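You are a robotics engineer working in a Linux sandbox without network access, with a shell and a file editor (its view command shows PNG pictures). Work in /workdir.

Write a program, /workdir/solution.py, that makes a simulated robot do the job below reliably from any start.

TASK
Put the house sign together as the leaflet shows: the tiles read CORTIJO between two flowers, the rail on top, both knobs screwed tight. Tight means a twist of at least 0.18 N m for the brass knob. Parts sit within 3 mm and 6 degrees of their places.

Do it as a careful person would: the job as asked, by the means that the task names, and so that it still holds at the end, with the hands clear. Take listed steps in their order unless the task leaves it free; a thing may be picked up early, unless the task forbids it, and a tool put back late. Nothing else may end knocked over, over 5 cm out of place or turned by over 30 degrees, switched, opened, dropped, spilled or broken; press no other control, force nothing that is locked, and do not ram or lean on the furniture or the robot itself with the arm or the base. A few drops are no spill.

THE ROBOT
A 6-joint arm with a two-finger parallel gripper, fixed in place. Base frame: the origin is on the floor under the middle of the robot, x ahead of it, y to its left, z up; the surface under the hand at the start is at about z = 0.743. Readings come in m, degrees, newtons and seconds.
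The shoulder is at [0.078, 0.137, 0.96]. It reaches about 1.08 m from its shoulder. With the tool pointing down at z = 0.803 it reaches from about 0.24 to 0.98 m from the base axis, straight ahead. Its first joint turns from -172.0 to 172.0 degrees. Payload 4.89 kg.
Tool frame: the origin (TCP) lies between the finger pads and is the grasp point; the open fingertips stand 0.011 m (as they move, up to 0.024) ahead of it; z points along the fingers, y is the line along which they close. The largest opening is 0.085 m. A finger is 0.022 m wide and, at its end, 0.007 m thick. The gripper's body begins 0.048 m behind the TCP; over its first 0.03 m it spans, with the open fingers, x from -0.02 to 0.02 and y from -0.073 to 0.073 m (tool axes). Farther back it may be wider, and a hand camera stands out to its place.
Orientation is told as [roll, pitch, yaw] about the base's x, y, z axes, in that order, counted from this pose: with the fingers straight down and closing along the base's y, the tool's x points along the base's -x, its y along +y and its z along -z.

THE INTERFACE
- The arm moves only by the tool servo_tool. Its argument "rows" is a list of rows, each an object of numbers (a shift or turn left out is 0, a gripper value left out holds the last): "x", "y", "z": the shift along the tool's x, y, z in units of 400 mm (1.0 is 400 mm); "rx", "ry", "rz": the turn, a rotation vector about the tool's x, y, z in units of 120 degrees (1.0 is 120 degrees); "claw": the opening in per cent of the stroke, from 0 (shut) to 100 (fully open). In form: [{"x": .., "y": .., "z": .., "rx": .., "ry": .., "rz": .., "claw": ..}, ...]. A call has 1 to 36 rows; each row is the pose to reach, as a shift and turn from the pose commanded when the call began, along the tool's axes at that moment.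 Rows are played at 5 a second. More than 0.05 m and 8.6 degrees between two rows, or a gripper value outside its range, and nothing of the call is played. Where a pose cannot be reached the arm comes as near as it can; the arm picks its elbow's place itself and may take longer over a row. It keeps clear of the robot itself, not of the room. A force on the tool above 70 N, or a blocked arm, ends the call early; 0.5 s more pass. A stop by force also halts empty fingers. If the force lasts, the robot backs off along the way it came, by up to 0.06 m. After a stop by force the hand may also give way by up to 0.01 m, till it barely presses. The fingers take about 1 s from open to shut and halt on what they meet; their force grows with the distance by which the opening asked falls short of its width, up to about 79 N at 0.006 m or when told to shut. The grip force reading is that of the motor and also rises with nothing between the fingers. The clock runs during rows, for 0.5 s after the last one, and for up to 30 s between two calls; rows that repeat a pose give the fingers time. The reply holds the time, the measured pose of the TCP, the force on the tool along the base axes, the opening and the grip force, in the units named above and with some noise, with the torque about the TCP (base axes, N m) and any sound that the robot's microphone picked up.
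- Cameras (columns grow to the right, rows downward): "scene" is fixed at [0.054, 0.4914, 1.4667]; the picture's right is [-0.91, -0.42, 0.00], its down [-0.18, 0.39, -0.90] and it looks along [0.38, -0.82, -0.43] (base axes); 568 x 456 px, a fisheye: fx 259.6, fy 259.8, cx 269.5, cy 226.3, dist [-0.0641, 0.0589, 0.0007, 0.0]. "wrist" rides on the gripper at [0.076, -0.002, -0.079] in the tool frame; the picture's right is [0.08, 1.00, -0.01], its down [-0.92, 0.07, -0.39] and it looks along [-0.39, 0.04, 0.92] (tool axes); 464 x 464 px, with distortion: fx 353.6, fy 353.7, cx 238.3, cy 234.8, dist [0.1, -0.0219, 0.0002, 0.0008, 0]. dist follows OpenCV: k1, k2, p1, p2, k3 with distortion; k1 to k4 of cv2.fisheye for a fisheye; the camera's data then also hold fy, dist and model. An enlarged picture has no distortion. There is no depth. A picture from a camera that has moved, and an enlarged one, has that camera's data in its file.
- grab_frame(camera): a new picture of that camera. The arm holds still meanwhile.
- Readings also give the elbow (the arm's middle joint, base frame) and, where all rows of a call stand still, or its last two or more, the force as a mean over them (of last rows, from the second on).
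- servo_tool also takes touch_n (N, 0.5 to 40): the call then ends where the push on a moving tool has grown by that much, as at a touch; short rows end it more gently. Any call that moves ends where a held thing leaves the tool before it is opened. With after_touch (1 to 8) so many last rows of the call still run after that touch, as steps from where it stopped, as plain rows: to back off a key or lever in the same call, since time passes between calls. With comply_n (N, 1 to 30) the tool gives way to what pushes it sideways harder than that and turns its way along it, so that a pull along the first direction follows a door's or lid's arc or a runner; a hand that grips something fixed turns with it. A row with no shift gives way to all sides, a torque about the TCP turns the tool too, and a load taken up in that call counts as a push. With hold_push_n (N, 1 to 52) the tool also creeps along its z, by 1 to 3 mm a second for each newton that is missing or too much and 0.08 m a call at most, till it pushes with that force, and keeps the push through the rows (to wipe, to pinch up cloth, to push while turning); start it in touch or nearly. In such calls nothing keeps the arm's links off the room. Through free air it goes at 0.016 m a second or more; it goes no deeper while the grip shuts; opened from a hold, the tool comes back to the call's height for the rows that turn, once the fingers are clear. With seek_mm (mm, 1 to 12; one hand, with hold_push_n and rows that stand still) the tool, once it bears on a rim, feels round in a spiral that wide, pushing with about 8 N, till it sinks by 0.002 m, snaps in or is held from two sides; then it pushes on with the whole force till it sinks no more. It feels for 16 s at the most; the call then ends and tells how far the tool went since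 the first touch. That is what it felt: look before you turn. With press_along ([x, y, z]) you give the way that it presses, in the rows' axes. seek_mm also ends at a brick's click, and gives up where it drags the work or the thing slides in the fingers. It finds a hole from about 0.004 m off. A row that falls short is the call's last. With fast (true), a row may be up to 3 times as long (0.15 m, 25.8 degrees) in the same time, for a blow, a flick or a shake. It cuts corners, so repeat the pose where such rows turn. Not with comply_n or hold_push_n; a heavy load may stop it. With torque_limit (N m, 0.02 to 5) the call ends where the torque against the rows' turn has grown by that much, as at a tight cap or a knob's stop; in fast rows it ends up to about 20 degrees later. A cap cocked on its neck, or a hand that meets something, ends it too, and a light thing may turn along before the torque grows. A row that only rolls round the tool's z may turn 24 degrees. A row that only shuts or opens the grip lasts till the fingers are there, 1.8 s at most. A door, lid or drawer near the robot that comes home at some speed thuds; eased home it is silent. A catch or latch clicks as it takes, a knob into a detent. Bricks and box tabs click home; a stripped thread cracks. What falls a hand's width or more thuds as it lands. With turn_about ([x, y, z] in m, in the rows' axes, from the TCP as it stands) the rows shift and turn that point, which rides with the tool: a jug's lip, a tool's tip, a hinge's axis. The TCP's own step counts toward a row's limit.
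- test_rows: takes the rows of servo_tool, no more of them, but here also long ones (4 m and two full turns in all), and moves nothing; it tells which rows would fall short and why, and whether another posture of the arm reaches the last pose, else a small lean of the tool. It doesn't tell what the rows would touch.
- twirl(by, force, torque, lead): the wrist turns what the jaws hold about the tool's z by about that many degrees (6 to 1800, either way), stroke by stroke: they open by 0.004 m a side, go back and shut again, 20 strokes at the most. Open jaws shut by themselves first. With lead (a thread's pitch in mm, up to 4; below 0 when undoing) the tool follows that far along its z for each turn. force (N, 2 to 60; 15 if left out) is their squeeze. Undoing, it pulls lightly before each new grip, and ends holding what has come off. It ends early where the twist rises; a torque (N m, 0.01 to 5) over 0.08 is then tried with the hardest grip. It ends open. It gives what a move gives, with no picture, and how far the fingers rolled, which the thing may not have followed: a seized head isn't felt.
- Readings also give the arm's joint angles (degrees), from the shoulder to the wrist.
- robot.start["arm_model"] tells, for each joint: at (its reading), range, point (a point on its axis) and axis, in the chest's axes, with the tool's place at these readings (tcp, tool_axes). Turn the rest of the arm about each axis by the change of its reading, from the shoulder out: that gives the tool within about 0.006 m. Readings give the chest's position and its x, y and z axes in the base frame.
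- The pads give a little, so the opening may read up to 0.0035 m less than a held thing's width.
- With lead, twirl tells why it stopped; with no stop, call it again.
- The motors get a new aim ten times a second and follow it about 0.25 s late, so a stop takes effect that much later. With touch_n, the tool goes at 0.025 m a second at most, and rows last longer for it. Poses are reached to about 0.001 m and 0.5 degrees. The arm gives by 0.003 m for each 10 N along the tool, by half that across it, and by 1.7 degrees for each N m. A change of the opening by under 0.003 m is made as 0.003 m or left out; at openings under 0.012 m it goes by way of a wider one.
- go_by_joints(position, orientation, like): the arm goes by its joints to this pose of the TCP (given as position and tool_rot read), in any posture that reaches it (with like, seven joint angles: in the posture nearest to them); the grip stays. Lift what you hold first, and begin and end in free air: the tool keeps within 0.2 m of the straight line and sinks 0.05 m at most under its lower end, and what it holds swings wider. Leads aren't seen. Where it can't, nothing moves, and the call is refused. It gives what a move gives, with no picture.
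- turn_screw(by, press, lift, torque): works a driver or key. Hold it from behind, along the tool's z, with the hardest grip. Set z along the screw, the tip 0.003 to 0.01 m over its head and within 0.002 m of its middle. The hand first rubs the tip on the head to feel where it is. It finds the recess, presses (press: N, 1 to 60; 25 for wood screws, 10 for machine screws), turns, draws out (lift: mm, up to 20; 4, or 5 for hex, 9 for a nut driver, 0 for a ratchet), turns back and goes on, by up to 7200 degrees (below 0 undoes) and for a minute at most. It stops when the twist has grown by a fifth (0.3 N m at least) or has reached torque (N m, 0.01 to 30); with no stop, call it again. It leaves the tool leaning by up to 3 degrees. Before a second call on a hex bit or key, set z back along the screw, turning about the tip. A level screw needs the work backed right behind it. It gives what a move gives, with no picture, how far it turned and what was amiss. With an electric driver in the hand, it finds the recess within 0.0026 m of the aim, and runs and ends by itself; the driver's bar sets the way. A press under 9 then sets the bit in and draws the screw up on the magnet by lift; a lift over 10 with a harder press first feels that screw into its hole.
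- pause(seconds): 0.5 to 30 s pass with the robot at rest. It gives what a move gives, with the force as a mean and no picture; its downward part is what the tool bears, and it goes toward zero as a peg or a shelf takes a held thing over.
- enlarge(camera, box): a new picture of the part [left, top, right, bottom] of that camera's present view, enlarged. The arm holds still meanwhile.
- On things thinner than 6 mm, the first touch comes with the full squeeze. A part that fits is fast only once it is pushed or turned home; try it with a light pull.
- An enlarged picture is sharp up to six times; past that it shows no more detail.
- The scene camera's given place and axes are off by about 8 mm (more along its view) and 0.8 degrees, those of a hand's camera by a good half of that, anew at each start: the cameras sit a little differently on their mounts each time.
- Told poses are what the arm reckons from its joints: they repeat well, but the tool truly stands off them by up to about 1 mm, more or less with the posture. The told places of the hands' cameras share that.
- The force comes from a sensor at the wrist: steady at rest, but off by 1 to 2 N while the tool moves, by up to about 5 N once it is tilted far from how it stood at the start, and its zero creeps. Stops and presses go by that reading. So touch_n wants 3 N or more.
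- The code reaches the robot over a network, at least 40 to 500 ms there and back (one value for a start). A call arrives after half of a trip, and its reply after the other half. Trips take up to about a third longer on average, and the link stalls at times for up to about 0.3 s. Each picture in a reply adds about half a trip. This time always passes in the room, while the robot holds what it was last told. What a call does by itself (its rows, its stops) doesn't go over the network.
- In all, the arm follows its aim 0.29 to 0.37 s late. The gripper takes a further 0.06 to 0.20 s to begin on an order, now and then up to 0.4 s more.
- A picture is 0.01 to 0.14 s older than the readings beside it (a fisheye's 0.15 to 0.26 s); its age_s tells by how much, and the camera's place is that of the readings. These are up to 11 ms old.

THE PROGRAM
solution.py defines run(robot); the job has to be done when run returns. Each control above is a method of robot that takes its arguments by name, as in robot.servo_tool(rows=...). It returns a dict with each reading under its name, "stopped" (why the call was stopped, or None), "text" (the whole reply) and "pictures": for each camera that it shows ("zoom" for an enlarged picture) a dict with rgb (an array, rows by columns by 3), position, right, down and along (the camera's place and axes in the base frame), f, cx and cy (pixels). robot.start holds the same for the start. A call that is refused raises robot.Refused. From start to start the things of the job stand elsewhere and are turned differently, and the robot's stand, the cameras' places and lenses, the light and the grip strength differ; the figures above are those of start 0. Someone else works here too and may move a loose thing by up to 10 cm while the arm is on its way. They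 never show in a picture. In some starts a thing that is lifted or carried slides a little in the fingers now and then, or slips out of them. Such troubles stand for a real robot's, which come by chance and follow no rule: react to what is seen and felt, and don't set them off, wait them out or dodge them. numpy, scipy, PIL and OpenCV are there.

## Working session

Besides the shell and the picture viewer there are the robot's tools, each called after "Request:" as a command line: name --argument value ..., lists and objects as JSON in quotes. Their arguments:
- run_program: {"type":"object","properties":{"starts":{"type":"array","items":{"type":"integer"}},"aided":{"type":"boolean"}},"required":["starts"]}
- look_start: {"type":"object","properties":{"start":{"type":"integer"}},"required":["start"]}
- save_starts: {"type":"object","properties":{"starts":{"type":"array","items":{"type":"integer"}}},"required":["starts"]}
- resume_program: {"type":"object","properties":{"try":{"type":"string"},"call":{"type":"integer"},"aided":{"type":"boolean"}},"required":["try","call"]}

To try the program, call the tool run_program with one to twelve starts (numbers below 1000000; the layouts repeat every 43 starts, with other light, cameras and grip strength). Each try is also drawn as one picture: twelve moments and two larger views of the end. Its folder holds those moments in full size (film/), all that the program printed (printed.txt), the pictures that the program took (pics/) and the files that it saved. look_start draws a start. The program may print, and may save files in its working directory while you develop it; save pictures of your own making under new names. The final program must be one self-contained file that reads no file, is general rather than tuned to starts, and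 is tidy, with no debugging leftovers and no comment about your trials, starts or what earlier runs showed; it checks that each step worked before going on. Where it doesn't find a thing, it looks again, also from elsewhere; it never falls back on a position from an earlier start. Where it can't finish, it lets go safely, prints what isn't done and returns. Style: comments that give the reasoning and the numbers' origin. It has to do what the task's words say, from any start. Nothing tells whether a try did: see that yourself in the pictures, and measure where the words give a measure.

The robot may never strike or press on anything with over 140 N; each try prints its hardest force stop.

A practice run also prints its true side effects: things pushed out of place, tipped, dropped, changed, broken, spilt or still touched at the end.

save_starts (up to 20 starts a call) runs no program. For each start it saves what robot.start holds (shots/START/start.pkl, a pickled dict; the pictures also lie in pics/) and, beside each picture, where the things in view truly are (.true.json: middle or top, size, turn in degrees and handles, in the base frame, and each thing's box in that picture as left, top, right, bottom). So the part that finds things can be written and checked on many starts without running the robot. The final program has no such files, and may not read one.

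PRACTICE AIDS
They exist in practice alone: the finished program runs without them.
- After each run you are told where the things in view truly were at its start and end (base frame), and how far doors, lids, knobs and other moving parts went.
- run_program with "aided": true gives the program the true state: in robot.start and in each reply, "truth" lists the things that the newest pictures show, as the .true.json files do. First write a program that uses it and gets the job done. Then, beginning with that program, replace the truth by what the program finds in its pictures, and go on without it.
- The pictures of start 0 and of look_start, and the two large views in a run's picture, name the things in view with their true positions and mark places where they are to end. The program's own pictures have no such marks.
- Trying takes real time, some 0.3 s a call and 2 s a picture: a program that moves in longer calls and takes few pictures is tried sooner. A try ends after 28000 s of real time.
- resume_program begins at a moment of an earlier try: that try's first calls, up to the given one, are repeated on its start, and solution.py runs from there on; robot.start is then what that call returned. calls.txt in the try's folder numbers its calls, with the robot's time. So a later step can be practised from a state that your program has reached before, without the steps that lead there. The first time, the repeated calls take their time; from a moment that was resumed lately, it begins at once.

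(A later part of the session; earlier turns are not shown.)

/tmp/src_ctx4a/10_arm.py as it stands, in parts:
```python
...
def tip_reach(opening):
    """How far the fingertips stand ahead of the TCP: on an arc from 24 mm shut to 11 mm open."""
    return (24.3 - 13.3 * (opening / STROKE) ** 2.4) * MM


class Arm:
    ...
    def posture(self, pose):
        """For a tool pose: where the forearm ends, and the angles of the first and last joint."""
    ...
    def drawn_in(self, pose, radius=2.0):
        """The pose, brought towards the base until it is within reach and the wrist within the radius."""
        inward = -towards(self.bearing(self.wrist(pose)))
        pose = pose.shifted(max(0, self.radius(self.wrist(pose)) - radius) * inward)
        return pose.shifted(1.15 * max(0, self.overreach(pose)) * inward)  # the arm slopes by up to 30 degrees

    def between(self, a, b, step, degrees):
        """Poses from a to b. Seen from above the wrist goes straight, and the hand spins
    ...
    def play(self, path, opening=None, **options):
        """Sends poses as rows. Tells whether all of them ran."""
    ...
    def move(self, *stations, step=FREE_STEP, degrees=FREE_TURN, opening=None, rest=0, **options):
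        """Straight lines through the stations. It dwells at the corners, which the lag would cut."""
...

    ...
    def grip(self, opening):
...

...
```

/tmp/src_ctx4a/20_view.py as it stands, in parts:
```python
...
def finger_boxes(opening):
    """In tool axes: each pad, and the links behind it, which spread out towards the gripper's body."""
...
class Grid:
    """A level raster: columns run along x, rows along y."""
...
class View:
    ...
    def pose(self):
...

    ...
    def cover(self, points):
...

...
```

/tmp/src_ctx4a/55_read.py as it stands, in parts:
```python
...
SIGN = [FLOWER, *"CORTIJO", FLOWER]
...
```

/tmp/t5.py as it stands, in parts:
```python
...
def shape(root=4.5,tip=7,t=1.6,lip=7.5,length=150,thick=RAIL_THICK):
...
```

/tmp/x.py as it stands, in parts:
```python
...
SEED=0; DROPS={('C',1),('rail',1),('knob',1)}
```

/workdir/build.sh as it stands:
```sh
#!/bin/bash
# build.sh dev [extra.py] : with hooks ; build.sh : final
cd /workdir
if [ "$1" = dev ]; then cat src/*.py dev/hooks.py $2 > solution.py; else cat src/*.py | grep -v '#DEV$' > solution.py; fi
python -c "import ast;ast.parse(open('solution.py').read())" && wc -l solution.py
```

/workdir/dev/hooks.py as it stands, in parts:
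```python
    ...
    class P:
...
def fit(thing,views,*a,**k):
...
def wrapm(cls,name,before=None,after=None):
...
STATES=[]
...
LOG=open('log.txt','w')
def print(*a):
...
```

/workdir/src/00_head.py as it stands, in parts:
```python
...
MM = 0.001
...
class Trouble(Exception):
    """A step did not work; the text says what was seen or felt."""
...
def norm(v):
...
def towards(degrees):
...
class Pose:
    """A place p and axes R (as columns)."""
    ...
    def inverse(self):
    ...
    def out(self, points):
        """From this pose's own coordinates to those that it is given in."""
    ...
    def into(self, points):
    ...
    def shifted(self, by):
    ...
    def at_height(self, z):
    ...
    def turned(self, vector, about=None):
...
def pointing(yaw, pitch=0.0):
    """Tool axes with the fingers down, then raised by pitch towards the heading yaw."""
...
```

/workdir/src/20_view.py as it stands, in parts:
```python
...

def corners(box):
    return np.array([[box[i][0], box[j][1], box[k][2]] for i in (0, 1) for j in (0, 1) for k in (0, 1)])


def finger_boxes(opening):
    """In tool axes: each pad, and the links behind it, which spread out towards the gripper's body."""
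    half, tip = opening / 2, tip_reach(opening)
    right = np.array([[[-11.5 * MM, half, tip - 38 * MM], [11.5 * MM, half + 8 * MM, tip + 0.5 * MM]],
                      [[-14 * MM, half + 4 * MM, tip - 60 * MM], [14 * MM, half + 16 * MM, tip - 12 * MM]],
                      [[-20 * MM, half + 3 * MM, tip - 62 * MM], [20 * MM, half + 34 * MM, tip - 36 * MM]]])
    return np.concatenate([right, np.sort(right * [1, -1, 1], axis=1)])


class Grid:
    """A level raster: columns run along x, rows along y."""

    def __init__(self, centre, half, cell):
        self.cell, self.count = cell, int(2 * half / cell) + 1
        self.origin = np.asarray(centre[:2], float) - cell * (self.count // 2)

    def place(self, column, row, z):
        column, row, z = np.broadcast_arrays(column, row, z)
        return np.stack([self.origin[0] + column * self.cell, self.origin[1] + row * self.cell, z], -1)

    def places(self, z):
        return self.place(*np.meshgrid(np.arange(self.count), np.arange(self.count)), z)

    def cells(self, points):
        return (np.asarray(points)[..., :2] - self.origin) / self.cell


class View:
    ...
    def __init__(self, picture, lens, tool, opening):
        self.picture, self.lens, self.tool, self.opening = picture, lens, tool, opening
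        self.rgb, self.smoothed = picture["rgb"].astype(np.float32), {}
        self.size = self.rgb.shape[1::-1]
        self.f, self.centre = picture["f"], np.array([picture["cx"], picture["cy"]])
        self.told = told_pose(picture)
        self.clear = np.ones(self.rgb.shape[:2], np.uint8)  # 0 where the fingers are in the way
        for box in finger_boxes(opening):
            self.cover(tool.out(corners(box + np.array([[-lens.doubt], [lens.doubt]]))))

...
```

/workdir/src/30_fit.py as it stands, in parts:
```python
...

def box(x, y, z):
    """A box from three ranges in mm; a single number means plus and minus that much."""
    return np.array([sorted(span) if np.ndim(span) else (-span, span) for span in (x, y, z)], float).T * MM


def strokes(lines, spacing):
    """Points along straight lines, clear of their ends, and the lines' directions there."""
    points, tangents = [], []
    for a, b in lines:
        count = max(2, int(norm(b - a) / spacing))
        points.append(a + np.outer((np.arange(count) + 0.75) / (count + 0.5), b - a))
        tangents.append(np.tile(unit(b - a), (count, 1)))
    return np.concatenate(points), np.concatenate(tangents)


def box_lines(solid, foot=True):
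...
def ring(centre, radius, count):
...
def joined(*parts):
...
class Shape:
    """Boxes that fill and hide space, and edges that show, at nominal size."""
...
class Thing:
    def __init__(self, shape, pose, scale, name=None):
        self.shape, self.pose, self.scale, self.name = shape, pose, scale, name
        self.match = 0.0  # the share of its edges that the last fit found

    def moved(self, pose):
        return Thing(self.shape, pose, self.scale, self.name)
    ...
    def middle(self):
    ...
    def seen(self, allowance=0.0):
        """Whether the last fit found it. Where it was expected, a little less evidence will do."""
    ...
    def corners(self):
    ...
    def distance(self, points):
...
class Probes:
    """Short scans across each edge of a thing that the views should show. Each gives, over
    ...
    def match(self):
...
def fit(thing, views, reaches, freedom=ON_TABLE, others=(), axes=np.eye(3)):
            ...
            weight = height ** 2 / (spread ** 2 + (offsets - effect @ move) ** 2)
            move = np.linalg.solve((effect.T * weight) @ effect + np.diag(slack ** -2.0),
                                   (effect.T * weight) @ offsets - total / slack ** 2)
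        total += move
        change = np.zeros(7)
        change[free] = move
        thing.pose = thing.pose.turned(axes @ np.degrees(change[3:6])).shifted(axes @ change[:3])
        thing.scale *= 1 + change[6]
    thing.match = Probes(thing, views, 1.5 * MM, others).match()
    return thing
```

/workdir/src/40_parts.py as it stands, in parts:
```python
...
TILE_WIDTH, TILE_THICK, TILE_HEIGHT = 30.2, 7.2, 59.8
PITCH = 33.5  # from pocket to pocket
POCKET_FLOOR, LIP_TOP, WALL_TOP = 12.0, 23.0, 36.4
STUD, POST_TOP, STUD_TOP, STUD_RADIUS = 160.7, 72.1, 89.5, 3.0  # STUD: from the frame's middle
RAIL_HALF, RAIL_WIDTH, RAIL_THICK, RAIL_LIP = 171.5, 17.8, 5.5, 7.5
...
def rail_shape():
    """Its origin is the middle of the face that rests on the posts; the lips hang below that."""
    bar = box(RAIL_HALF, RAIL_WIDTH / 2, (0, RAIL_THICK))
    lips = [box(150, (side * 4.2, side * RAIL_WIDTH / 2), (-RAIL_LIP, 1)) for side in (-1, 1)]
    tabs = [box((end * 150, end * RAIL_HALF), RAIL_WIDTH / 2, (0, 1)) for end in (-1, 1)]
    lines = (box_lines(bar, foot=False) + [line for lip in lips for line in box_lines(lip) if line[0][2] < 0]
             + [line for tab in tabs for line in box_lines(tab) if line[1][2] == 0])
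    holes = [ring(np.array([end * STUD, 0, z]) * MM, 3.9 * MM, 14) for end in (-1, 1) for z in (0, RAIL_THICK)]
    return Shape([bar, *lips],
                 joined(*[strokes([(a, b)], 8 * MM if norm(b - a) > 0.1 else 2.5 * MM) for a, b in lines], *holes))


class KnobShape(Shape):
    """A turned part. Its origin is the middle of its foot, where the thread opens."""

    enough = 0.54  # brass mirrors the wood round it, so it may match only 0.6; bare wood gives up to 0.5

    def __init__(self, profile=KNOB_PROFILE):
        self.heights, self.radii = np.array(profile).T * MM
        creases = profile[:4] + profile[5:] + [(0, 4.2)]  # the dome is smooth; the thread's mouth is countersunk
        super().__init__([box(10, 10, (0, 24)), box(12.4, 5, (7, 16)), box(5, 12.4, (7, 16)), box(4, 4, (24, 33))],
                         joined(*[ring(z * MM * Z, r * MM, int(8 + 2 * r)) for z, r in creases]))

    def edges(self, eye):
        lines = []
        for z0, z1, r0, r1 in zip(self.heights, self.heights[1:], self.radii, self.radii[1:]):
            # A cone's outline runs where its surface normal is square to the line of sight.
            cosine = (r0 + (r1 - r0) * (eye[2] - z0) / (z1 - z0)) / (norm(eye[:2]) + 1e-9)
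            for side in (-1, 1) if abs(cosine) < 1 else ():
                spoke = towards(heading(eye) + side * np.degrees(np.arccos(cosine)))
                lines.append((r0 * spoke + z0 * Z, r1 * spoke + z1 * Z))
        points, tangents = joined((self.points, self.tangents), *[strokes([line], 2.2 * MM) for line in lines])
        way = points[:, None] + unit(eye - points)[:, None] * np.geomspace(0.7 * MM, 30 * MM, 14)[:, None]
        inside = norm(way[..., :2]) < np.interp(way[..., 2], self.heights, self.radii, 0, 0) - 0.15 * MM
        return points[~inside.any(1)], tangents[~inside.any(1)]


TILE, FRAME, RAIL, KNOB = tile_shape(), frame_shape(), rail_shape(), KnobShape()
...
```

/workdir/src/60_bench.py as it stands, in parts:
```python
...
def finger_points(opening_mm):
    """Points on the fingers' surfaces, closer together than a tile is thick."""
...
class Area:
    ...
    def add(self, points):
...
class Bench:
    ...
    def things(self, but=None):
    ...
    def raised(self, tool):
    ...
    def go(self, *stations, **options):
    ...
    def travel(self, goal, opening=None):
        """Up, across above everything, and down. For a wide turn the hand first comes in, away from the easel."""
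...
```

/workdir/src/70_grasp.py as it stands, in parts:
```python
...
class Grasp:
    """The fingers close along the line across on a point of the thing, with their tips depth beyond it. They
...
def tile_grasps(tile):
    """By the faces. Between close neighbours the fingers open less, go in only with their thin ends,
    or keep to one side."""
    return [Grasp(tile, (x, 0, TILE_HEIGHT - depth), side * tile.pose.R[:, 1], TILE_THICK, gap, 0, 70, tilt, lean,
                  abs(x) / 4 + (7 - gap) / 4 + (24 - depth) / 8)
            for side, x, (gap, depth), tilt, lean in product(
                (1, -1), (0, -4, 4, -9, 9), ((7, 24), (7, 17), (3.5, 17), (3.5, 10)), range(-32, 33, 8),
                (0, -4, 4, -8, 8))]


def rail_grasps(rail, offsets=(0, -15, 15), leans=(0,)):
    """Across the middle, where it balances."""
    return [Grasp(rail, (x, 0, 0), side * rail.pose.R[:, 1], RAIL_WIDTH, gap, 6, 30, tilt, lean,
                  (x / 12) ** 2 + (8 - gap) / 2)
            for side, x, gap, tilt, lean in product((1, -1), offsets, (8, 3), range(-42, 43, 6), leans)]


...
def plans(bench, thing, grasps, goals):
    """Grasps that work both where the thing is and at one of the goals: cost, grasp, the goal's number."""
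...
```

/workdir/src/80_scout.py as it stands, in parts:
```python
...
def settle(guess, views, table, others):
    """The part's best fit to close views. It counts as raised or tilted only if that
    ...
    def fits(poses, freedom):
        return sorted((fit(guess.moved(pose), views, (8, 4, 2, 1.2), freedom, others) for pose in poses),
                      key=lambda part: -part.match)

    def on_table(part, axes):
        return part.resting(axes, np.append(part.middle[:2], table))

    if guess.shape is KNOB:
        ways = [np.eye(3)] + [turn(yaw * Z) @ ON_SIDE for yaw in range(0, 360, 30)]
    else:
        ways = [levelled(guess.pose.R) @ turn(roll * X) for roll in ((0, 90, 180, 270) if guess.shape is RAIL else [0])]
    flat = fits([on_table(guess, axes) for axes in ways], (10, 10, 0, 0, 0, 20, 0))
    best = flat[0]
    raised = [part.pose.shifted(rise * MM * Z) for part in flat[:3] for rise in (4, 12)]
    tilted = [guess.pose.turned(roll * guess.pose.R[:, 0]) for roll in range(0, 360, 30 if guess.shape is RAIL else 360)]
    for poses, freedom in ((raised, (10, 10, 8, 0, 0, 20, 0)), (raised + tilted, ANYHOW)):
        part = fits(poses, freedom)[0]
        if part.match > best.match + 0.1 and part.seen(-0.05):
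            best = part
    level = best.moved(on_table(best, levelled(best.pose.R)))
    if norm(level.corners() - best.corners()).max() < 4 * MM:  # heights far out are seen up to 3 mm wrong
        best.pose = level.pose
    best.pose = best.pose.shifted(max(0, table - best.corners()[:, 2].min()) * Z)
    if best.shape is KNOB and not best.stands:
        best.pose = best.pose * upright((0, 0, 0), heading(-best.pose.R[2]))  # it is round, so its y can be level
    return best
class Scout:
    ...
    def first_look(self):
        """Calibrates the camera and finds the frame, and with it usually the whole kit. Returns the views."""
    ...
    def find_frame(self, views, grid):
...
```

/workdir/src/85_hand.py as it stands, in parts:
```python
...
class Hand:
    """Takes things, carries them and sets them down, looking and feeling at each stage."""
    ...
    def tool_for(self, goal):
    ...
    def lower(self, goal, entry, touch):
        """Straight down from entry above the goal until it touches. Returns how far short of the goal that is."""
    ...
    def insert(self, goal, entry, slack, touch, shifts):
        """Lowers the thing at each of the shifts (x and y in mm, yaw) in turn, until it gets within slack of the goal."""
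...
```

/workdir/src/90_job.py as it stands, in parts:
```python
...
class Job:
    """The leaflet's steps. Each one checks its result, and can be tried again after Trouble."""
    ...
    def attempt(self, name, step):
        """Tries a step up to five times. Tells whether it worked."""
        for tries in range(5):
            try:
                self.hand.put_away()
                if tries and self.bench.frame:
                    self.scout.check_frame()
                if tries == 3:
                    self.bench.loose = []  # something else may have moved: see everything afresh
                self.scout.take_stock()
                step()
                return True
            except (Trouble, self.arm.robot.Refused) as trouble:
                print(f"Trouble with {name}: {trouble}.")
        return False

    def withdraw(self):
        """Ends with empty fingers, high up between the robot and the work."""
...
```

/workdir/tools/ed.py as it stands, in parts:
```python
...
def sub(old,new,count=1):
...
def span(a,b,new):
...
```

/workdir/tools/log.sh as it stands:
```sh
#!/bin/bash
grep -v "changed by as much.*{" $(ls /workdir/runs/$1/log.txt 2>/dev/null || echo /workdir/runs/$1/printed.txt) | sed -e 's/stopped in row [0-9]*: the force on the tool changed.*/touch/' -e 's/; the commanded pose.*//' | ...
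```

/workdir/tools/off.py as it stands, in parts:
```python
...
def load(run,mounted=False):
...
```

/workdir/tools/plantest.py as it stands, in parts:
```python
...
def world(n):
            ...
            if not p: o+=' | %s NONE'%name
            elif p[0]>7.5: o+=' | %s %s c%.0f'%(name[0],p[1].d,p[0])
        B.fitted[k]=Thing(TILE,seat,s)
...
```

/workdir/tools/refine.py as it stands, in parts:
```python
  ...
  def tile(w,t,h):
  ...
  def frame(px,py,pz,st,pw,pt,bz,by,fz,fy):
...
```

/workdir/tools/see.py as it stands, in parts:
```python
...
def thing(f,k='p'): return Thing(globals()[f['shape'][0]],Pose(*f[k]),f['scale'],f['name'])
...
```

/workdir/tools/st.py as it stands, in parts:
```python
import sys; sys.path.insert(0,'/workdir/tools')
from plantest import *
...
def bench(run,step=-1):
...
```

View /tmp/a.png

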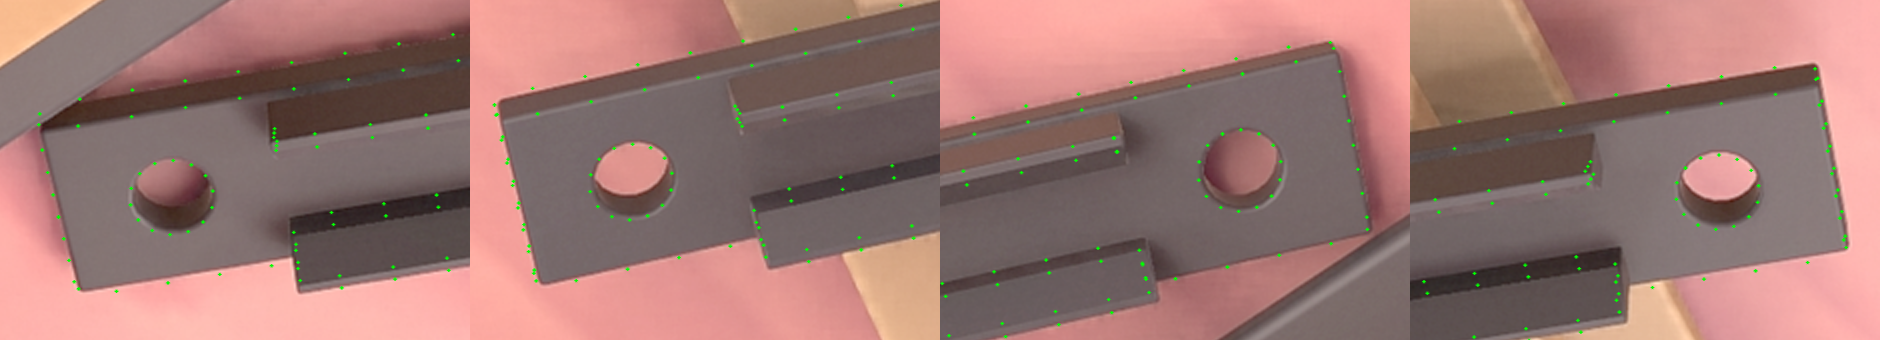

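```bash
cd /workdir && cat > /tmp/e4.py <<'EOF'
import sys; sys.path.insert(0,'/workdir/tools')
from ed import *
span('''    lips = [box(150, (side * 4.2''','''class KnobShape''','''    lips = [box(150.5, (side * 5.5, side * 7.6), (-RAIL_LIP, 1)) for side in (-1, 1)]
    profile = np.array([(150.5, 4.2, 0), (150.5, 4.2, -3), (150.5, 7.5, -RAIL_LIP), (150.5, 7.5, 0)]) * MM
    lip_lines = [*zip(profile, profile * (-1, 1, 1)), *zip(profile, profile[1:])]
    lip_lines += [(a * (-1, 1, 1), b * (-1, 1, 1)) for a, b in lip_lines[len(profile):]]
    lines = box_lines(bar) + [*np.array(lip_lines), *np.array(lip_lines) * (1, -1, 1)]
    holes = [ring(np.array([end * STUD, 0, z]) * MM, 3.9 * MM, 12) for end in (-1, 1) for z in (0, RAIL_THICK)]
    return Shape([bar, *lips],
                 joined(*[strokes([(a, b)], 6 * MM if norm(b - a) > 0.1 else 2.5 * MM) for a, b in lines], *holes))


''')
sub('''        self.match = 0.0  # the share of its edges that the last fit found
''','''        self.match = 0.0  # the share of its edges that the last fit found
        self.evidence = 0.0  # how many more points on them that is than chance would give
''')
sub('''    thing.match = Probes(thing, views, 1.5 * MM, others).match()
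''','''    probes = Probes(thing, views, 1.5 * MM, others)
    thing.match = probes.match()
    thing.evidence = probes.count * max(0.0, thing.match - 0.75 * thing.shape.enough)
''')
sub('''        return sorted((fit(guess.moved(pose), views, (8, 4, 2, 1.2), freedom, others) for pose in poses),
                      key=lambda part: -part.match)
''','''        parts = [guess.moved(pose) for pose in poses]
        for reaches in (8, 4, 2, 1.2), (3, 1.5, 1):
            parts = sorted((fit(part, views, reaches, freedom, others) for part in parts),
                           key=lambda part: -part.evidence)[:3]
        return parts
''')
sub("for part in flat[:3] for rise","for part in flat for rise")
sub("if part.match > best.match + 0.1 and part.seen(-0.05):","if part.evidence > 1.3 * best.evidence and part.seen(-0.05):")
EOF
python /tmp/e4.py; cat > /tmp/t6.py <<'EOF'
import sys; sys.path.insert(0,'/workdir/tools')
from st import *
from see import thing
for run in sys.argv[1:]:
    a,L,V=load('runs/'+run,True); S=L.D['states']
    if len(S)<2: continue
    table=S[1]['table']; seen=set(); o=[]
    for f in L.D['fits']:
        if f['by'] in ('fits','settle','examine_knob') and tuple(f['views']) not in seen and len(seen)<9:
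            seen.add(tuple(f['views'])); vs=[V[i] for i in f['views']]; g=thing(f,'p0'); t0=time.time()
            if g.shape is RAIL: g=thing([h for h in L.D['fits'] if h['views']==f['views']][-12],'p0')
            t=settle(g,vs,table,[]); c=[u for u in vs[0].truth if norm(np.array(u['centre'][:2])-t.middle[:2])<0.015 and 'holder' not in u['name']]
            o.append('%s %.2f t%.0f/%s z%.0f'%(f['shape'][0][0],t.match,np.degrees(np.arccos(min(1,t.pose.R[2,2]))),c[0]['tilt'] if c else '-',(t.corners()[:,2].min()-table)*1000))
    print(run,' | '.join(o),flush=True)
EOF
(python /tmp/t6.py 022_start31 022_start29 022_start22 021_start21 020_start8 020_start33 > /tmp/p1.txt & python /tmp/t6.py $(cd runs; ls -d 019_*) > /tmp/p2.txt; wait); cat /tmp/p1.txt /tmp/p2.txt
```

```text
022_start31 R 0.79 t0/0 z0 | K 0.86 t90/90 z0 | K 0.89 t90/90 z0 | T 0.80 t0/0 z0 | R 0.34 t0/- z0 | R 0.85 t176/177 z1 | R 0.85 t176/177 z1 | R 0.86 t178/178 z8 | R 0.76 t176/178 z0
022_start29 R 0.87 t0/0 z0 | K 0.76 t0/0 z0 | K 0.78 t90/90 z0 | T 0.25 t0/- z0 | W 0.81 t90/90 z0 | W 0.79 t90/90 z0 | T 0.93 t0/- z0 | T 0.86 t90/90 z0 | T 0.89 t0/0 z0
022_start22 R 0.84 t0/0 z0 | K 0.89 t0/0 z0 | K 0.89 t0/0 z0 | T 0.91 t0/0 z6 | T 0.90 t0/0 z6 | T 0.90 t0/0 z6 | R 0.87 t0/0 z0 | K 0.41 t90/- z0 | K 0.30 t0/- z0
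021_start21 R 0.82 t0/0 z0 | K 0.74 t0/0 z0 | K 0.81 t0/0 z0
020_start8 K 0.85 t0/0 z0 | K 0.84 t90/90 z0
020_start33 K 0.92 t0/0 z0 | K 0.79 t90/90 z0
019_start11 K 0.90 t0/0 z0 | K 0.92 t0/0 z0 | K 0.90 t0/0 z0 | K 0.45 t90/- z0 | K 0.84 t0/0 z0
019_start12 K 0.87 t0/0 z0 | K 0.90 t90/90 z0 | K 0.43 t90/- z0 | K 0.46 t90/- z0 | K 0.41 t90/- z0 | K 0.90 t90/90 z0 | K 0.44 t90/- z0 | K 0.87 t0/0 z0 | K 0.92 t90/90 z0
019_start14 K 0.92 t0/0 z0 | K 0.90 t0/0 z0 | K 0.51 t90/- z0 | K 0.91 t0/0 z0 | K 0.46 t90/- z0 | K 0.90 t0/0 z0
019_start15 K 0.91 t0/0 z0 | K 0.87 t90/90 z0 | K 0.91 t0/0 z0 | K 0.87 t90/90 z0
019_start17 K 0.79 t0/0 z0 | K 0.74 t90/90 z0 | K 0.49 t90/- z0 | K 0.80 t0/0 z0 | K 0.42 t90/- z0 | K 0.46 t90/- z0 | K 0.43 t90/- z0 | K 0.85 t90/90 z0
019_start18 K 0.78 t0/0 z0 | K 0.86 t0/0 z0 | K 0.44 t90/- z0 | K 0.91 t0/0 z0 | K 0.44 t90/- z0 | K 0.45 t90/- z0 | K 0.44 t90/- z0 | K 0.89 t0/0 z0
019_start19 K 0.85 t0/0 z0 | K 0.83 t90/90 z0 | K 0.90 t0/0 z0 | K 0.43 t90/- z0 | K 0.28 t0/- z0 | K 0.30 t0/- z0 | K 0.30 t0/- z0 | K 0.87 t90/90 z0
019_start20 K 0.86 t0/0 z0 | K 0.83 t0/0 z0 | K 0.82 t0/0 z0 | K 0.30 t0/- z0 | K 0.49 t90/- z0 | K 0.43 t90/- z0 | K 0.31 t0/- z0 | K 0.83 t0/0 z0
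019_start3 K 0.90 t0/0 z0 | K 0.76 t90/90 z0 | K 0.40 t90/- z0 | K 0.88 t0/0 z0 | K 0.88 t90/90 z0
019_start5 K 0.91 t0/0 z0 | K 0.77 t0/0 z0 | K 0.88 t0/0 z0 | K 0.46 t90/- z0 | K 0.29 t0/- z0 | K 0.20 t0/- z0 | K 0.32 t0/- z0 | K 0.84 t0/0 z0
019_start7 K 0.88 t0/0 z0 | K 0.88 t90/90 z0 | K 0.41 t90/- z0 | K 0.83 t0/0 z0 | K 0.32 t0/- z0 | K 0.34 t0/- z0 | K 0.38 t90/- z0 | K 0.81 t90/90 z0
```

```bash
cd /workdir && tools/log.sh 022_start29 150 | grep -A24 "FORCED DROP C"; cat > dev/exp8.py <<'EOF'

def _run(robot):
    job=Job(robot); sc,b,a=job.scout,job.bench,job.arm
    sc.search=lambda views,c,h: sc.find_frame(views,Grid(c,h+.05,4*MM))
    sc.first_look(); f=b.frame; s=f.scale
    f.pose=f.pose
    top=f.out([0,7*MM,WALL_TOP*MM]); out=f.pose.R[:,1]
    for mode,opening,ds in (('y',14*MM,(4,6,7,8,9,10,11,12,14,16,18,20)),('y',30*MM,(6,8,10,12,14,16,18)),('x',14*MM,(9,10,11,12,13,14,15,17))):
        yaw=f.pose.yaw+(90 if mode=='x' else 0); yaw=min((yaw,yaw+180),key=lambda y:abs(a.posture(Pose(top,pointing(y)))[2]))
        b.travel(Pose(top+(tip_reach(opening)+.06)*Z+.02*out,pointing(yaw)),opening); a.grip(opening); res=[]
        for d in ds:
            p=Pose(top+out*(d*MM+(a.opening/2 if mode=='y' else 0))+tip_reach(opening)*Z,pointing(yaw))
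            b.go(p.shifted(8*MM*Z)); b.go(p.shifted(4*MM*Z)); e=(a.pose.p-p.p)@out
            ok=a.move(a.pose.at_height(p.p[2]-27*MM),step=1.5*MM,touch_n=4)
            res.append('%.1f:%.0f%s'%(d+e*1000,(p.p[2]-a.pose.p[2])*1000,'free' if ok else ''))
            b.go(a.pose.at_height(p.p[2]+8*MM))
        builtins.print(mode,a.opening,' '.join(res))
    job.withdraw()
EOF
./build.sh dev dev/exp8.py
```

```text
FORCED DROP C [ 0.8353 -0.0315  0.9125]
Trouble with tile 2 (C): forced.
  measure frame [-0.5  0.4  0. ] [0.   0.   0.04] m 0.95
  enter 69 C [0.8192 0.0301 0.7342] yaw -74.5 up -0.00 m 0.80 | true letter c tile [0.6 0.4] yaw -165.0 tilt 90 z 0.731
  picked C x0 g9 z24 w30 t30 l0 look [-0. -0. -1.] [ 0.   -0.43  0.  ] m 0.97 w 0.4
  hold [0.  0.2 0.3] [0. 0. 0.] 0.92 0.91 TRUE [0.6 0.2 1. ] tilt 180
  lower [ 0.   0.2 -1.1] touch
  enter 75 C [ 0.672  -0.0484  0.7865] yaw 60.0 up -1.00 m 0.93 | true letter c tile [-1.  -0.4] yaw -120.0 tilt 180 z 0.856
  picked C x0 g9 z24 w7 t30 l0 look [-0.5 -0.9  0. ] [0.   0.   1.99] m 0.93 w 0.1
  hold [-0.8 -0.  -0.1] [0. 0. 0.] 0.75 0.98 TRUE [ 0.1  0.1 -0.7] tilt 90
  lower [-0.4  0.1 -0.1] touch
  enter 81 C [ 0.7094 -0.0532  0.7449] yaw 175.8 up 0.00 m 0.86 | true letter c tile [ 0.7 -0.2] yaw 86.0 tilt 90 z 0.731
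  picked C x0 g9 z24 w7 t30 l0 look [ 0.  -0.3  0. ] [-0.33 -0.   -0.  ] m 0.92 w 0.1
  hold [0.6 0.  0.1] [0. 0. 0.] 0.66 0.97 TRUE [-0.2 -0.  -0.2] tilt 0
  lower [-0.   0.   0.1] touch
  enter 87 C [ 0.6806 -0.0507  0.7309] yaw 0.0 up 1.00 m 0.89 | true letter c tile [-0.4  0.3] yaw 0.0 tilt 0 z 0.731
  picked C x0 g7 z36 w7 t0 l0 look [ 0.1 -0.   0. ] [0.   0.   0.36] m 0.96 w 0.1
  hold [ 0.6  0.  -0.3] [0. 0. 0.] 0.81 0.91 TRUE [ 0.3 -0.4 -0.3] tilt 0
  over [ 0.  -0.1  0. ] 0.81
  lower [ 0.5 -0.4  0.1] touch
  accept C [ 0.  -0.1 -0.2] [-0.   0.1 -0. ] 0.96
== tile 3 (O) call 248 pic 91 t 615.1 real 341
  picked O x0 g7 z36 w7 t0 l0 look [0.3 0.2 0. ] [0.   0.   1.05] m 0.94 w 0.1
  hold [-0.1  0.   0.2] [0. 0. 0.] 0.88 0.91 TRUE [-0.8 -0.1 -0.4] tilt 0
  over [-0.  -0.3  0. ] 0.86
2165 solution.py
```

Request:
run_program --starts '[21]' --aided true

```text
start 21: the program ran to its end; ended at 275 s after 163 calls; force stops 0; side effects: none; picture: runs/023_start21/film.png
truly, at the start (base frame, m): iron sign frame middle [0.754, 0.191, 0.786], turned -174.0 degrees; flower tile middle [0.846, 0.435, 0.777], turned -53.0 degrees; letter c tile middle [0.65, -0.062, 0.777], turned 64.0 degrees; letter o tile middle [0.924, 0.329, 0.777], turned -53.0 degrees; letter r tile middle [0.898, 0.364, 0.777], turned -53.0 degrees; letter t tile middle [0.67, -0.022, 0.777], turned -112.0 degrees; letter i tile middle [0.708, 0.058, 0.777], turned -116.0 degrees; letter j tile middle [0.689, 0.018, 0.777], turned 64.0 degrees; letter o tile middle [0.851, 0.389, 0.777], turned 128.0 degrees; flower tile middle [0.82, 0.47, 0.777], turned 127.0 degrees; top rail middle [0.99, 0.352, 0.748], turned -91.0 degrees; brass knob middle [0.825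, -0.085, 0.757], turned -64.0 degrees; brass knob middle [0.937, -0.14, 0.757], turned -76.0 degrees; short tile holder middle [0.679, -0.002, 0.749], turned -116.0 degrees
truly, at the end (base frame, m): iron sign frame middle [0.754, 0.191, 0.786], turned -174.0 degrees; flower tile middle [0.846, 0.435, 0.777], turned -53.0 degrees; letter c tile middle [0.65, -0.062, 0.777], turned 64.0 degrees; letter o tile middle [0.924, 0.329, 0.777], turned -53.0 degrees; letter r tile middle [0.898, 0.364, 0.777], turned -53.0 degrees; letter t tile middle [0.67, -0.022, 0.777], turned -112.0 degrees; letter i tile middle [0.708, 0.058, 0.777], turned -116.0 degrees; letter j tile middle [0.689, 0.018, 0.777], turned 64.0 degrees; letter o tile middle [0.851, 0.389, 0.777], turned 128.0 degrees; flower tile middle [0.82, 0.47, 0.777], turned 127.0 degrees; top rail middle [0.99, 0.352, 0.748], turned -91.0 degrees; brass knob middle [0.825, -0.085, 0.757], turned -64.0 degrees; brass knob middle [0.937, -0.14, 0.757], turned -76.0 degrees; short tile holder middle [0.679, -0.002, 0.749], turned -116.0 degrees
y 0.014 3.9:-1 5.9:-0 7.4:5 8.4:5 8.5:5 10.7:5 11.7:8 12.2:11 14.3:27free 16.0:27free 17.9:27free 19.5:26free
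y 0.0301 5.7:-1 7.8:5 9.6:5 11.5:9 14.0:26free 15.7:27free 18.1:26free
x 0.014 9.2:-1 10.2:-1 11.2:26free 12.1:27free 13.2:27free 13.9:27free 15.5:28free 18.4:27free
real 128 pics 24 calls 139
```

```bash
cd /workdir
cat > /tmp/e5.py <<'EOF'
import sys; sys.path.insert(0,'/workdir/tools')
from ed import *
span('''def finger_boxes(opening):''','''class Grid''','''def finger_boxes(opening):
    """In tool axes: each pad, its back, which thickens in steps, and the links, which spread
    out towards the gripper's body. The steps were felt out on an edge."""
    half, tip = opening / 2 / MM, tip_reach(opening) / MM
    steps = [(11.5, 0, 7.5, -0.5, 38), (11.5, 4, 12, 5, 10), (12, 4, 14.5, 9, 40), (20, 3, 34, 36, 62)]
    return [box(width, (side * (half + inner), side * (half + outer)), (tip - back, tip - front))
            for width, inner, outer, front, back in steps for side in (-1, 1)]


''')
span('''def box(x, y, z):''','''def strokes(''','')
sub('''def corners(box):
    return np.array([[box[i][0], box[j][1], box[k][2]] for i in (0, 1) for j in (0, 1) for k in (0, 1)])
''','''def box(x, y, z):
    """A box from three ranges in mm; a single number means plus and minus that much."""
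    return np.array([sorted(span) if np.ndim(span) else (-span, span) for span in (x, y, z)], float).T * MM


def corners(solid):
    return np.array(list(product(*solid.T)))
''')
sub('''        for box in finger_boxes(opening):
            self.cover(tool.out(corners(box + np''','''        for solid in finger_boxes(opening):
            self.cover(tool.out(corners(solid + np''')
span('''    return [Grasp(tile, (x, 0, TILE_HEIGHT - depth)''','''def rail_grasps''','''    return [Grasp(tile, (x, 0, TILE_HEIGHT - depth), side * tile.pose.R[:, 1], TILE_THICK, gap, 0, 70, tilt, lean,
                  abs(x) / 4 + (7 - gap) / 3 + (22 - depth) / 4)
            for side, x, (gap, depth), tilt, lean in product(
                (1, -1), (0, -4, 4, -9, 9, -13, 13, -17, 17), ((7, 22), (3.5, 22), (3.5, 4)), range(-32, 33, 8),
                (0, -4, 4, -8, 8))]


''')
sub('''                    self.bench.loose = []  # something else may have moved: see everything afresh''','''                    self.bench.loose, self.scout.lost = [], []  # something else may have moved: see everything afresh''')
EOF
python /tmp/e5.py; sed -i 's/p\[0\]>7.5/p[0]>5.5/; s/if not p: o+=. | %s NONE.%name/if not p: o+=" | %s NONE %s"%(name,detour(B,t))/' tools/plantest.py; (python tools/plantest.py $(seq 0 19) > /tmp/p1.txt 2>&1 &  python tools/plantest.py $(seq 20 39) > /tmp/p2.txt 2>&1; wait); cat /tmp/p1.txt /tmp/p2.txt | sed 's/ | L .:x0 g9 z10 t[03].*c[0-9]*//; s/FRAME[^|]*//; s/| RAIL x0[^|]*//; s/| NUDGE \[[^|]*//' | grep '|' | cut -c1-230
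cat > /tmp/t7.py <<'EOF'
import pickle,glob,numpy as np
for d in sorted(glob.glob('/workdir/runs/01[89]_*')+glob.glob('/workdir/runs/02[01]_*')):
    D=pickle.load(open(d+'/shots.pkl','rb')); seen={}
    for i,s in enumerate(D['shots']):
        if s['tag']=='pick' and i>0 and sum(x['tag']=='see_tile' for x in D['shots'][:i])>=8: break
        for t in s['truth'] or []:
            if any(k in t['name'] for k in ('holder','knob','rail','leaflet')) or (t['name'].endswith('tile') and not any(x['tag']=='carry' for x in D['shots'][:i+1])):
                L=seen.setdefault(t['name'],[])
                if all(np.linalg.norm(np.array(t['centre'])-c)>0.004 for _,c in L): L.append((i,t['centre']))
    for n,L in seen.items():
        if len(L)>(2 if n in('brass knob','flower tile','letter o tile') else 1): print(d[-11:],n,L)
EOF
python /tmp/t7.py
```

```text
 4 | C x-4 g7 z38 t0 l0 c8 
 8 | I x-4 g7 z38 t0 l0 c7 
21 | O x4 g7 z38 t-8 l-4 c6 
23 | C x-4 g7 z38 t0 l0 c6 
33 | J x9 g7 z38 t16 l0 c7 
020_start21 long tile holder [(7, [0.872, 0.399, 0.749]), (48, [0.875, 0.402, 0.749])]
```

```bash
cd /workdir && cat > /tmp/t8.py <<'EOF'
import sys; sys.path.insert(0,'/workdir/tools')
from plantest import *
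for n in map(int,sys.argv[1:]):
    a,L,B,s=world(n)
    for k,name in enumerate(SIGN):
        seat=Pose(np.array([(k-4)*PITCH,0,POCKET_FLOOR])*MM*s); c=[t for t in B.loose if t.name==name.lower()]
        if c:
            t=c[0]; P=sorted(islice(plans(B,t,tile_grasps(t),[B.frame.pose*seat]),60),key=lambda p:p[0])
            if P[0][0]>5.5:
                print(n,name,'s %.2f'%s,[(t.pose.into(o.pose.p)*1000).round()[:2] for o in B.loose if o is not t and o.distance(t.middle)<.03])
                for c,g,_ in P[:6:2]:
                    gap=lambda tool:min(o.distance(tool.out(np.vstack([finger_points(round(w/MM)) for w in (g.width,g.opening)]))).min() for o in B.things(but=t))*1000
                    print('   ',g.d,'%.1f'%c,'%.1f %.1f'%(gap(t.pose*g.tool),gap(B.frame.pose*seat*g.hold.inverse())))
            B.loose.remove(t)
        B.fitted[k]=Thing(TILE,seat,s)
EOF
python /tmp/t8.py 4 8 23 33 34
```

```text
4 C s 0.93 [array([25., 22.])]
    x-4 g7 z38 t0 l0 7.9 3.1 1.9
    x-4 g4 z38 t0 l0 9.1 3.2 1.9
    x0 g7 z38 t-8 l0 9.7 0.8 3.1
8 I s 0.95 [array([27., 23.])]
    x-4 g7 z38 t0 l0 6.9 4.2 2.2
    x-4 g4 z38 t0 l0 7.9 4.5 2.2
    x0 g7 z38 t-8 l0 8.0 1.6 3.5
23 C s 1.03 [array([ 28., -23.])]
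    x-4 g7 z38 t0 l0 5.9 4.4 3.3
    x-4 g7 z38 t0 l4 7.7 4.5 3.3
    x0 g7 z38 t-8 l0 8.3 1.3 4.1
33 J s 0.94 []
    x9 g7 z38 t16 l0 7.0 22.3 7.8
    x13 g7 z38 t16 l0 7.9 22.3 9.0
    x4 g4 z38 t16 l0 8.4 22.3 3.1
```

```bash
cd /workdir && cat > dev/drop.py <<'EOF'

# ---- dev: forced drops and falsified records
_carry=Hand.carry
SEEN=Counter(); MOVES={}
def dev_rng(arm,k): return np.random.default_rng(int(abs(arm.robot.start['position'][0]*1e4+arm.robot.start['position'][1]*1e4))+k+SEED)
def carry(self,goal):
    name=self.bench.held.name; SEEN[name]+=1; rng=dev_rng(self.arm,SEEN.total())
    if (name,SEEN[name]) in DROPS:
        if rng.random()<0.5:
            a=self.bench.raised(self.arm.pose); self.bench.go(a)
            path=self.arm.between(a,self.bench.raised(self.tool_for(goal)),0.03,7)
            self.arm.play(path[:1+int(rng.uniform(0.0,0.95)*len(path))])
        else: self.bench.go(self.arm.drawn_in(self.arm.pose.shifted([*rng.uniform(-.004,.004,2),0.08-self.grasp.lift])).turned(rng.uniform(-5,5,3)))
        self.arm.grip(self.arm.opening+0.012); self.arm.grip(0)
        print('  FORCED DROP',name,self.arm.pose.p)
        raise Trouble('forced')
    return _carry(self,goal)
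Hand.carry=carry
def _mv(s,name,step):
    for key,what in MOVES.items():
        if key in name:
            rng=dev_rng(s.arm,len(STATES))
            for t in s.bench.parts():
                if t.name==what: t.pose=t.pose.turned(rng.uniform(-20,20)*Z,t.middle).shifted(rng.uniform(.02,.1)*towards(rng.uniform(90,270))); print('  FORCED MOVE',what)
wrapm(Job,'attempt',before=_mv)
_print=print; NF=[0]
def print(*a):
    if 'forced' in str(a[0]) or 'thud' in str(a): return LOG.write(str(a)+'\n')
    _print(*a); NF[0]+='not found' in str(a[0]) or 'no way' in str(a[0])
    if NF[0]==2: NF[0]=3; raise KeyboardInterrupt
__run=_run
def _run(robot):
    try: __run(robot)
    except KeyboardInterrupt: pass
EOF
(cat dev/drop.py; echo "SEED=1; DROPS={('flower',1),('R',1),('T',1),('J',1),('rail',1),('knob',2)}") > /tmp/x.py; ./build.sh dev /tmp/x.py
```

```text
2182 solution.py
```

Request:
run_program --starts '[22,24,26,30]' --aided true

```text
start 22: the program ran to its end; ended at 596 s after 255 calls; force stops 0; side effects: none; picture: runs/024_start22/film.png
truly, at the start (base frame, m): iron sign frame middle [0.826, 0.346, 0.785], turned -81.0 degrees; flower tile middle [0.549, 0.549, 0.776], turned 71.0 degrees; letter c tile middle [0.58, 0.093, 0.775], turned -70.0 degrees; letter o tile middle [0.545, 0.131, 0.775], turned 107.0 degrees; letter r tile middle [0.516, 0.461, 0.776], turned 69.0 degrees; letter t tile middle [0.581, 0.638, 0.776], turned 70.0 degrees; letter i tile middle [0.532, 0.505, 0.776], turned -111.0 degrees; letter j tile middle [0.551, 0.174, 0.775], turned 110.0 degrees; letter o tile middle [0.539, 0.588, 0.776], turned -106.0 degrees; flower tile middle [0.595, 0.053, 0.775], turned 110.0 degrees; top rail middle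 [0.706, 0.578, 0.744], turned -83.0 degrees; brass knob middle [0.8, 0.086, 0.755], turned -41.0 degrees; kitchen light switch middle [0.547, -0.285, 1.178], turned to 10.0 degrees (shut -10.0, open 10.0); pantry light switch middle [0.418, -0.298, 1.178], turned to 10.0 degrees (shut -10.0, open 10.0); short tile holder middle [0.573, 0.113, 0.745], turned -70.0 degrees
truly, at the end (base frame, m): iron sign frame middle [0.826, 0.346, 0.785], turned -81.0 degrees; flower tile middle [0.59, 0.532, 0.75], turned 70.0 degrees; letter c tile middle [0.81, 0.452, 0.782], turned -81.0 degrees; letter o tile middle [0.544, 0.131, 0.775], turned 107.0 degrees; letter r tile middle [0.769, 0.412, 0.747], turned -78.0 degrees; letter t tile middle [0.582, 0.638, 0.776], turned 70.0 degrees; letter i tile middle [0.533, 0.505, 0.776], turned -111.0 degrees; letter j tile middle [0.551, 0.174, 0.775], turned 110.0 degrees; letter o tile middle [0.815, 0.416, 0.782], turned -81.0 degrees; flower tile middle [0.804, 0.488, 0.782], turned -81.0 degrees; top rail middle [0.706, 0.578, 0.744], turned -83.0 degrees; brass knob middle [0.723, 0.193, 0.755], turned -93.0 degrees; brass knob middle [0.8, 0.086, 0.755], turned -41.0 degrees; sign leaflet middle [1.025, 0.378, 0.873], turned -85.0 degrees; short tile holder middle [0.573, 0.113, 0.745], turned -70.0 degrees; long tile holder middle [0.549, 0.549, 0.746], turned -110.0 degrees
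truly, parts that move: kitchen light switch turns from -10 (shut) to 10 (open) degrees: 10 at the start, 10 to 10 on the way, 10 at the end; pantry light switch turns from -10 (shut) to 10 (open) degrees: 10 at the start, 10 to 10 on the way, 10 at the end
Trouble with tile 4 (R): there is no way to take the R to its place.
Trouble with tile 4 (R): there is no way to take the R to its place.
real 377 pics 98 calls 157

start 24: the program ran to its end; ended at 2360 s after 1025 calls; force stops 0; side effects: none; picture: runs/024_start24/film.png
truly, at the start (base frame, m): iron sign frame middle [0.622, 0.26, 0.778], turned -170.0 degrees; flower tile middle [0.648, 0.137, 0.771], turned 85.0 degrees; letter c tile middle [0.641, 0.043, 0.771], turned -93.0 degrees; letter o tile middle [0.645, 0.09, 0.771], turned 82.0 degrees; letter r tile middle [0.601, 0.533, 0.77], turned -85.0 degrees; letter t tile middle [0.616, 0.408, 0.77], turned -83.0 degrees; letter i tile middle [0.611, 0.449, 0.77], turned -85.0 degrees; letter j tile middle [0.637, -0.004, 0.771], turned -95.0 degrees; letter o tile middle [0.621, 0.366, 0.77], turned 95.0 degrees; flower tile middle [0.587, 0.477, 0.77], turned -90.0 degrees; top rail middle [0.789, 0.505, 0.742], turned -131.0 degrees; brass knob middle [0.735, -0.016, 0.748], turned -50.0 degrees; brass knob middle [0.826, -0.077, 0.752], turned -78.0 degrees; short tile holder middle [0.643, 0.067, 0.744], turned -95.0 degrees; long tile holder middle [0.611, 0.449, 0.743], turned -83.0 degrees
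truly, at the end (base frame, m): iron sign frame middle [0.622, 0.26, 0.778], turned -170.0 degrees; flower tile middle [0.749, 0.282, 0.776], turned -170.0 degrees; letter c tile middle [0.717, 0.277, 0.776], turned -170.0 degrees; letter o tile middle [0.645, 0.09, 0.771], turned 82.0 degrees; letter r tile middle [0.654, 0.266, 0.776], turned -170.0 degrees; letter t tile middle [0.623, 0.26, 0.776], turned -170.0 degrees; letter i tile middle [0.591, 0.255, 0.776], turned -170.0 degrees; letter j tile middle [0.523, 0.119, 0.764], turned -120.0 degrees; letter o tile middle [0.686, 0.271, 0.776], turned -170.0 degrees; flower tile middle [0.587, 0.477, 0.77], turned -90.0 degrees; top rail middle [0.789, 0.505, 0.742], turned -131.0 degrees; brass knob middle [0.735, -0.016, 0.748], turned -50.0 degrees; brass knob middle [0.826, -0.077, 0.752], turned -78.0 degrees; long tile holder middle [0.611, 0.449, 0.743], turned -83.0 degrees; short tile holder middle [0.643, 0.067, 0.744], turned -95.0 degrees; sign leaflet middle [1.048, 0.24, 0.871], turned -89.0 degrees
Trouble with tile 5 (T): the hand was stopped at the T.
hold [  0.  -12.7   0.1] [0. 0. 0.] 0.63 0.73 TRUE [-0.2  3.8 -1.9] tilt 97 SLIP
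Trouble with tile 5 (T): there is no way to take the T to its place.
Trouble with tile 7 (J): the J isn't where it was.
Trouble with tile 7 (J): the J isn't where it was.
Trouble with tile 7 (J): not found: J.
real 1498 pics 403 calls 622

start 26: the program ran to its end; ended at 93 s after 75 calls; force stops 0; side effects: none; picture: runs/024_start26/film.png
truly, at the start (base frame, m): iron sign frame middle [0.442, 0.738, 0.785], turned -51.0 degrees; flower tile middle [0.369, 0.543, 0.777], turned 152.0 degrees; letter c tile middle [0.137, 0.609, 0.776], turned 152.0 degrees; letter o tile middle [0.097, 0.63, 0.776], turned 152.0 degrees; letter r tile middle [0.452, 0.5, 0.777], turned -27.0 degrees; letter t tile middle [0.058, 0.651, 0.776], turned 152.0 degrees; letter i tile middle [0.176, 0.587, 0.776], turned 151.0 degrees; letter j tile middle [0.491, 0.48, 0.777], turned -27.0 degrees; letter o tile middle [0.215, 0.566, 0.776], turned 152.0 degrees; flower tile middle [0.409, 0.5, 0.777], turned 154.0 degrees; top rail middle [0.144, 0.921, 0.746], turned -63.0 degrees; brass knob middle [0.502, 0.543, 0.757], turned -84.0 degrees; brass knob middle [0.604, 0.44, 0.757], turned -30.0 degrees; long tile holder middle [0.137, 0.609, 0.748], turned -28.0 degrees
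truly, at the end (base frame, m): iron sign frame middle [0.442, 0.738, 0.785], turned -51.0 degrees; flower tile middle [0.369, 0.543, 0.777], turned 152.0 degrees; letter c tile middle [0.137, 0.609, 0.776], turned 152.0 degrees; letter o tile middle [0.097, 0.63, 0.776], turned 152.0 degrees; letter r tile middle [0.452, 0.5, 0.777], turned -27.0 degrees; letter t tile middle [0.058, 0.651, 0.776], turned 152.0 degrees; letter i tile middle [0.176, 0.587, 0.776], turned 151.0 degrees; letter j tile middle [0.491, 0.48, 0.777], turned -27.0 degrees; letter o tile middle [0.215, 0.566, 0.776], turned 152.0 degrees; flower tile middle [0.409, 0.5, 0.777], turned 154.0 degrees; top rail middle [0.144, 0.921, 0.746], turned -63.0 degrees; brass knob middle [0.502, 0.543, 0.757], turned -84.0 degrees; brass knob middle [0.604, 0.44, 0.757], turned -30.0 degrees
Trouble with finding the parts: what looked like the frame is something else.
Trouble with finding the parts: a move ended early: stopped in row 16: the arm was blocked (arm near the robot
Trouble with finding the parts: a move ended early: stopped in row 13: the arm was blocked; the commanded pose
Trouble with finding the parts: a move ended early: stopped in row 12: the arm was blocked (forearm on somethi
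Trouble with finding the parts: a move ended early: stopped in row 5: the arm was blocked (forearm on somethin
Not done: finding the parts, bringing the frame within reach, tile 1 (flower), tile 2 (C), tile 3 (O), tile 4 
real 82 pics 35 calls 40

start 30: the program ran to its end; ended at 2591 s after 895 calls; force stops 0; side effects: none; picture: runs/024_start30/film.png
truly, at the start (base frame, m): iron sign frame middle [0.826, 0.173, 0.773], turned -85.0 degrees; flower tile middle [0.531, 0.37, 0.765], turned -143.0 degrees; letter c tile middle [0.465, 0.32, 0.765], turned 37.0 degrees; letter o tile middle [0.529, -0.076, 0.765], turned 88.0 degrees; letter r tile middle [0.498, 0.345, 0.765], turned -143.0 degrees; letter t tile middle [0.541, 0.02, 0.765], turned 95.0 degrees; letter i tile middle [0.545, -0.021, 0.765], turned 95.0 degrees; letter j tile middle [0.564, 0.395, 0.765], turned -143.0 degrees; letter o tile middle [0.597, 0.42, 0.765], turned -143.0 degrees; flower tile middle [0.538, 0.062, 0.765], turned 95.0 degrees; top rail middle [0.848, 0.488, 0.737], turned -76.0 degrees; brass knob middle [0.731, 0.058, 0.743], turned -100.0 degrees; long tile holder middle [0.531, 0.37, 0.738], turned -143.0 degrees
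truly, at the end (base frame, m): iron sign frame middle [0.826, 0.173, 0.773], turned -85.0 degrees; flower tile middle [0.816, 0.298, 0.77], turned -85.0 degrees; letter c tile middle [0.818, 0.267, 0.77], turned -85.0 degrees; letter o tile middle [0.529, -0.076, 0.765], turned 88.0 degrees; letter t tile middle [0.527, 0.028, 0.768], turned 95.0 degrees; letter i tile middle [0.545, -0.021, 0.765], turned 95.0 degrees; letter j tile middle [0.564, 0.395, 0.765], turned -143.0 degrees; flower tile middle [0.538, 0.062, 0.765], turned 95.0 degrees; top rail middle [0.848, 0.488, 0.737], turned -76.0 degrees; brass knob middle [0.731, 0.058, 0.743], turned -100.0 degrees; long tile holder middle [0.531, 0.37, 0.738], turned -143.0 degrees; short tile holder middle [0.543, 0.0, 0.739], turned -85.0 degrees
truly, parts that move: kitchen light switch turns from -10 (shut) to 10 (open) degrees: 10 at the start, 10 to 10 on the way, 10 at the end; pantry light switch turns from -10 (shut) to 10 (open) degrees: 10 at the start, 10 to 10 on the way, 10 at the end
Trouble with finding the parts: what looked like the frame is something else.
Trouble with finding the parts: the frame is nowhere to be seen.
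Trouble with tile 5 (T): not found: T.
Trouble with tile 5 (T): not found: T.
real 1585 pics 384 calls 511
```

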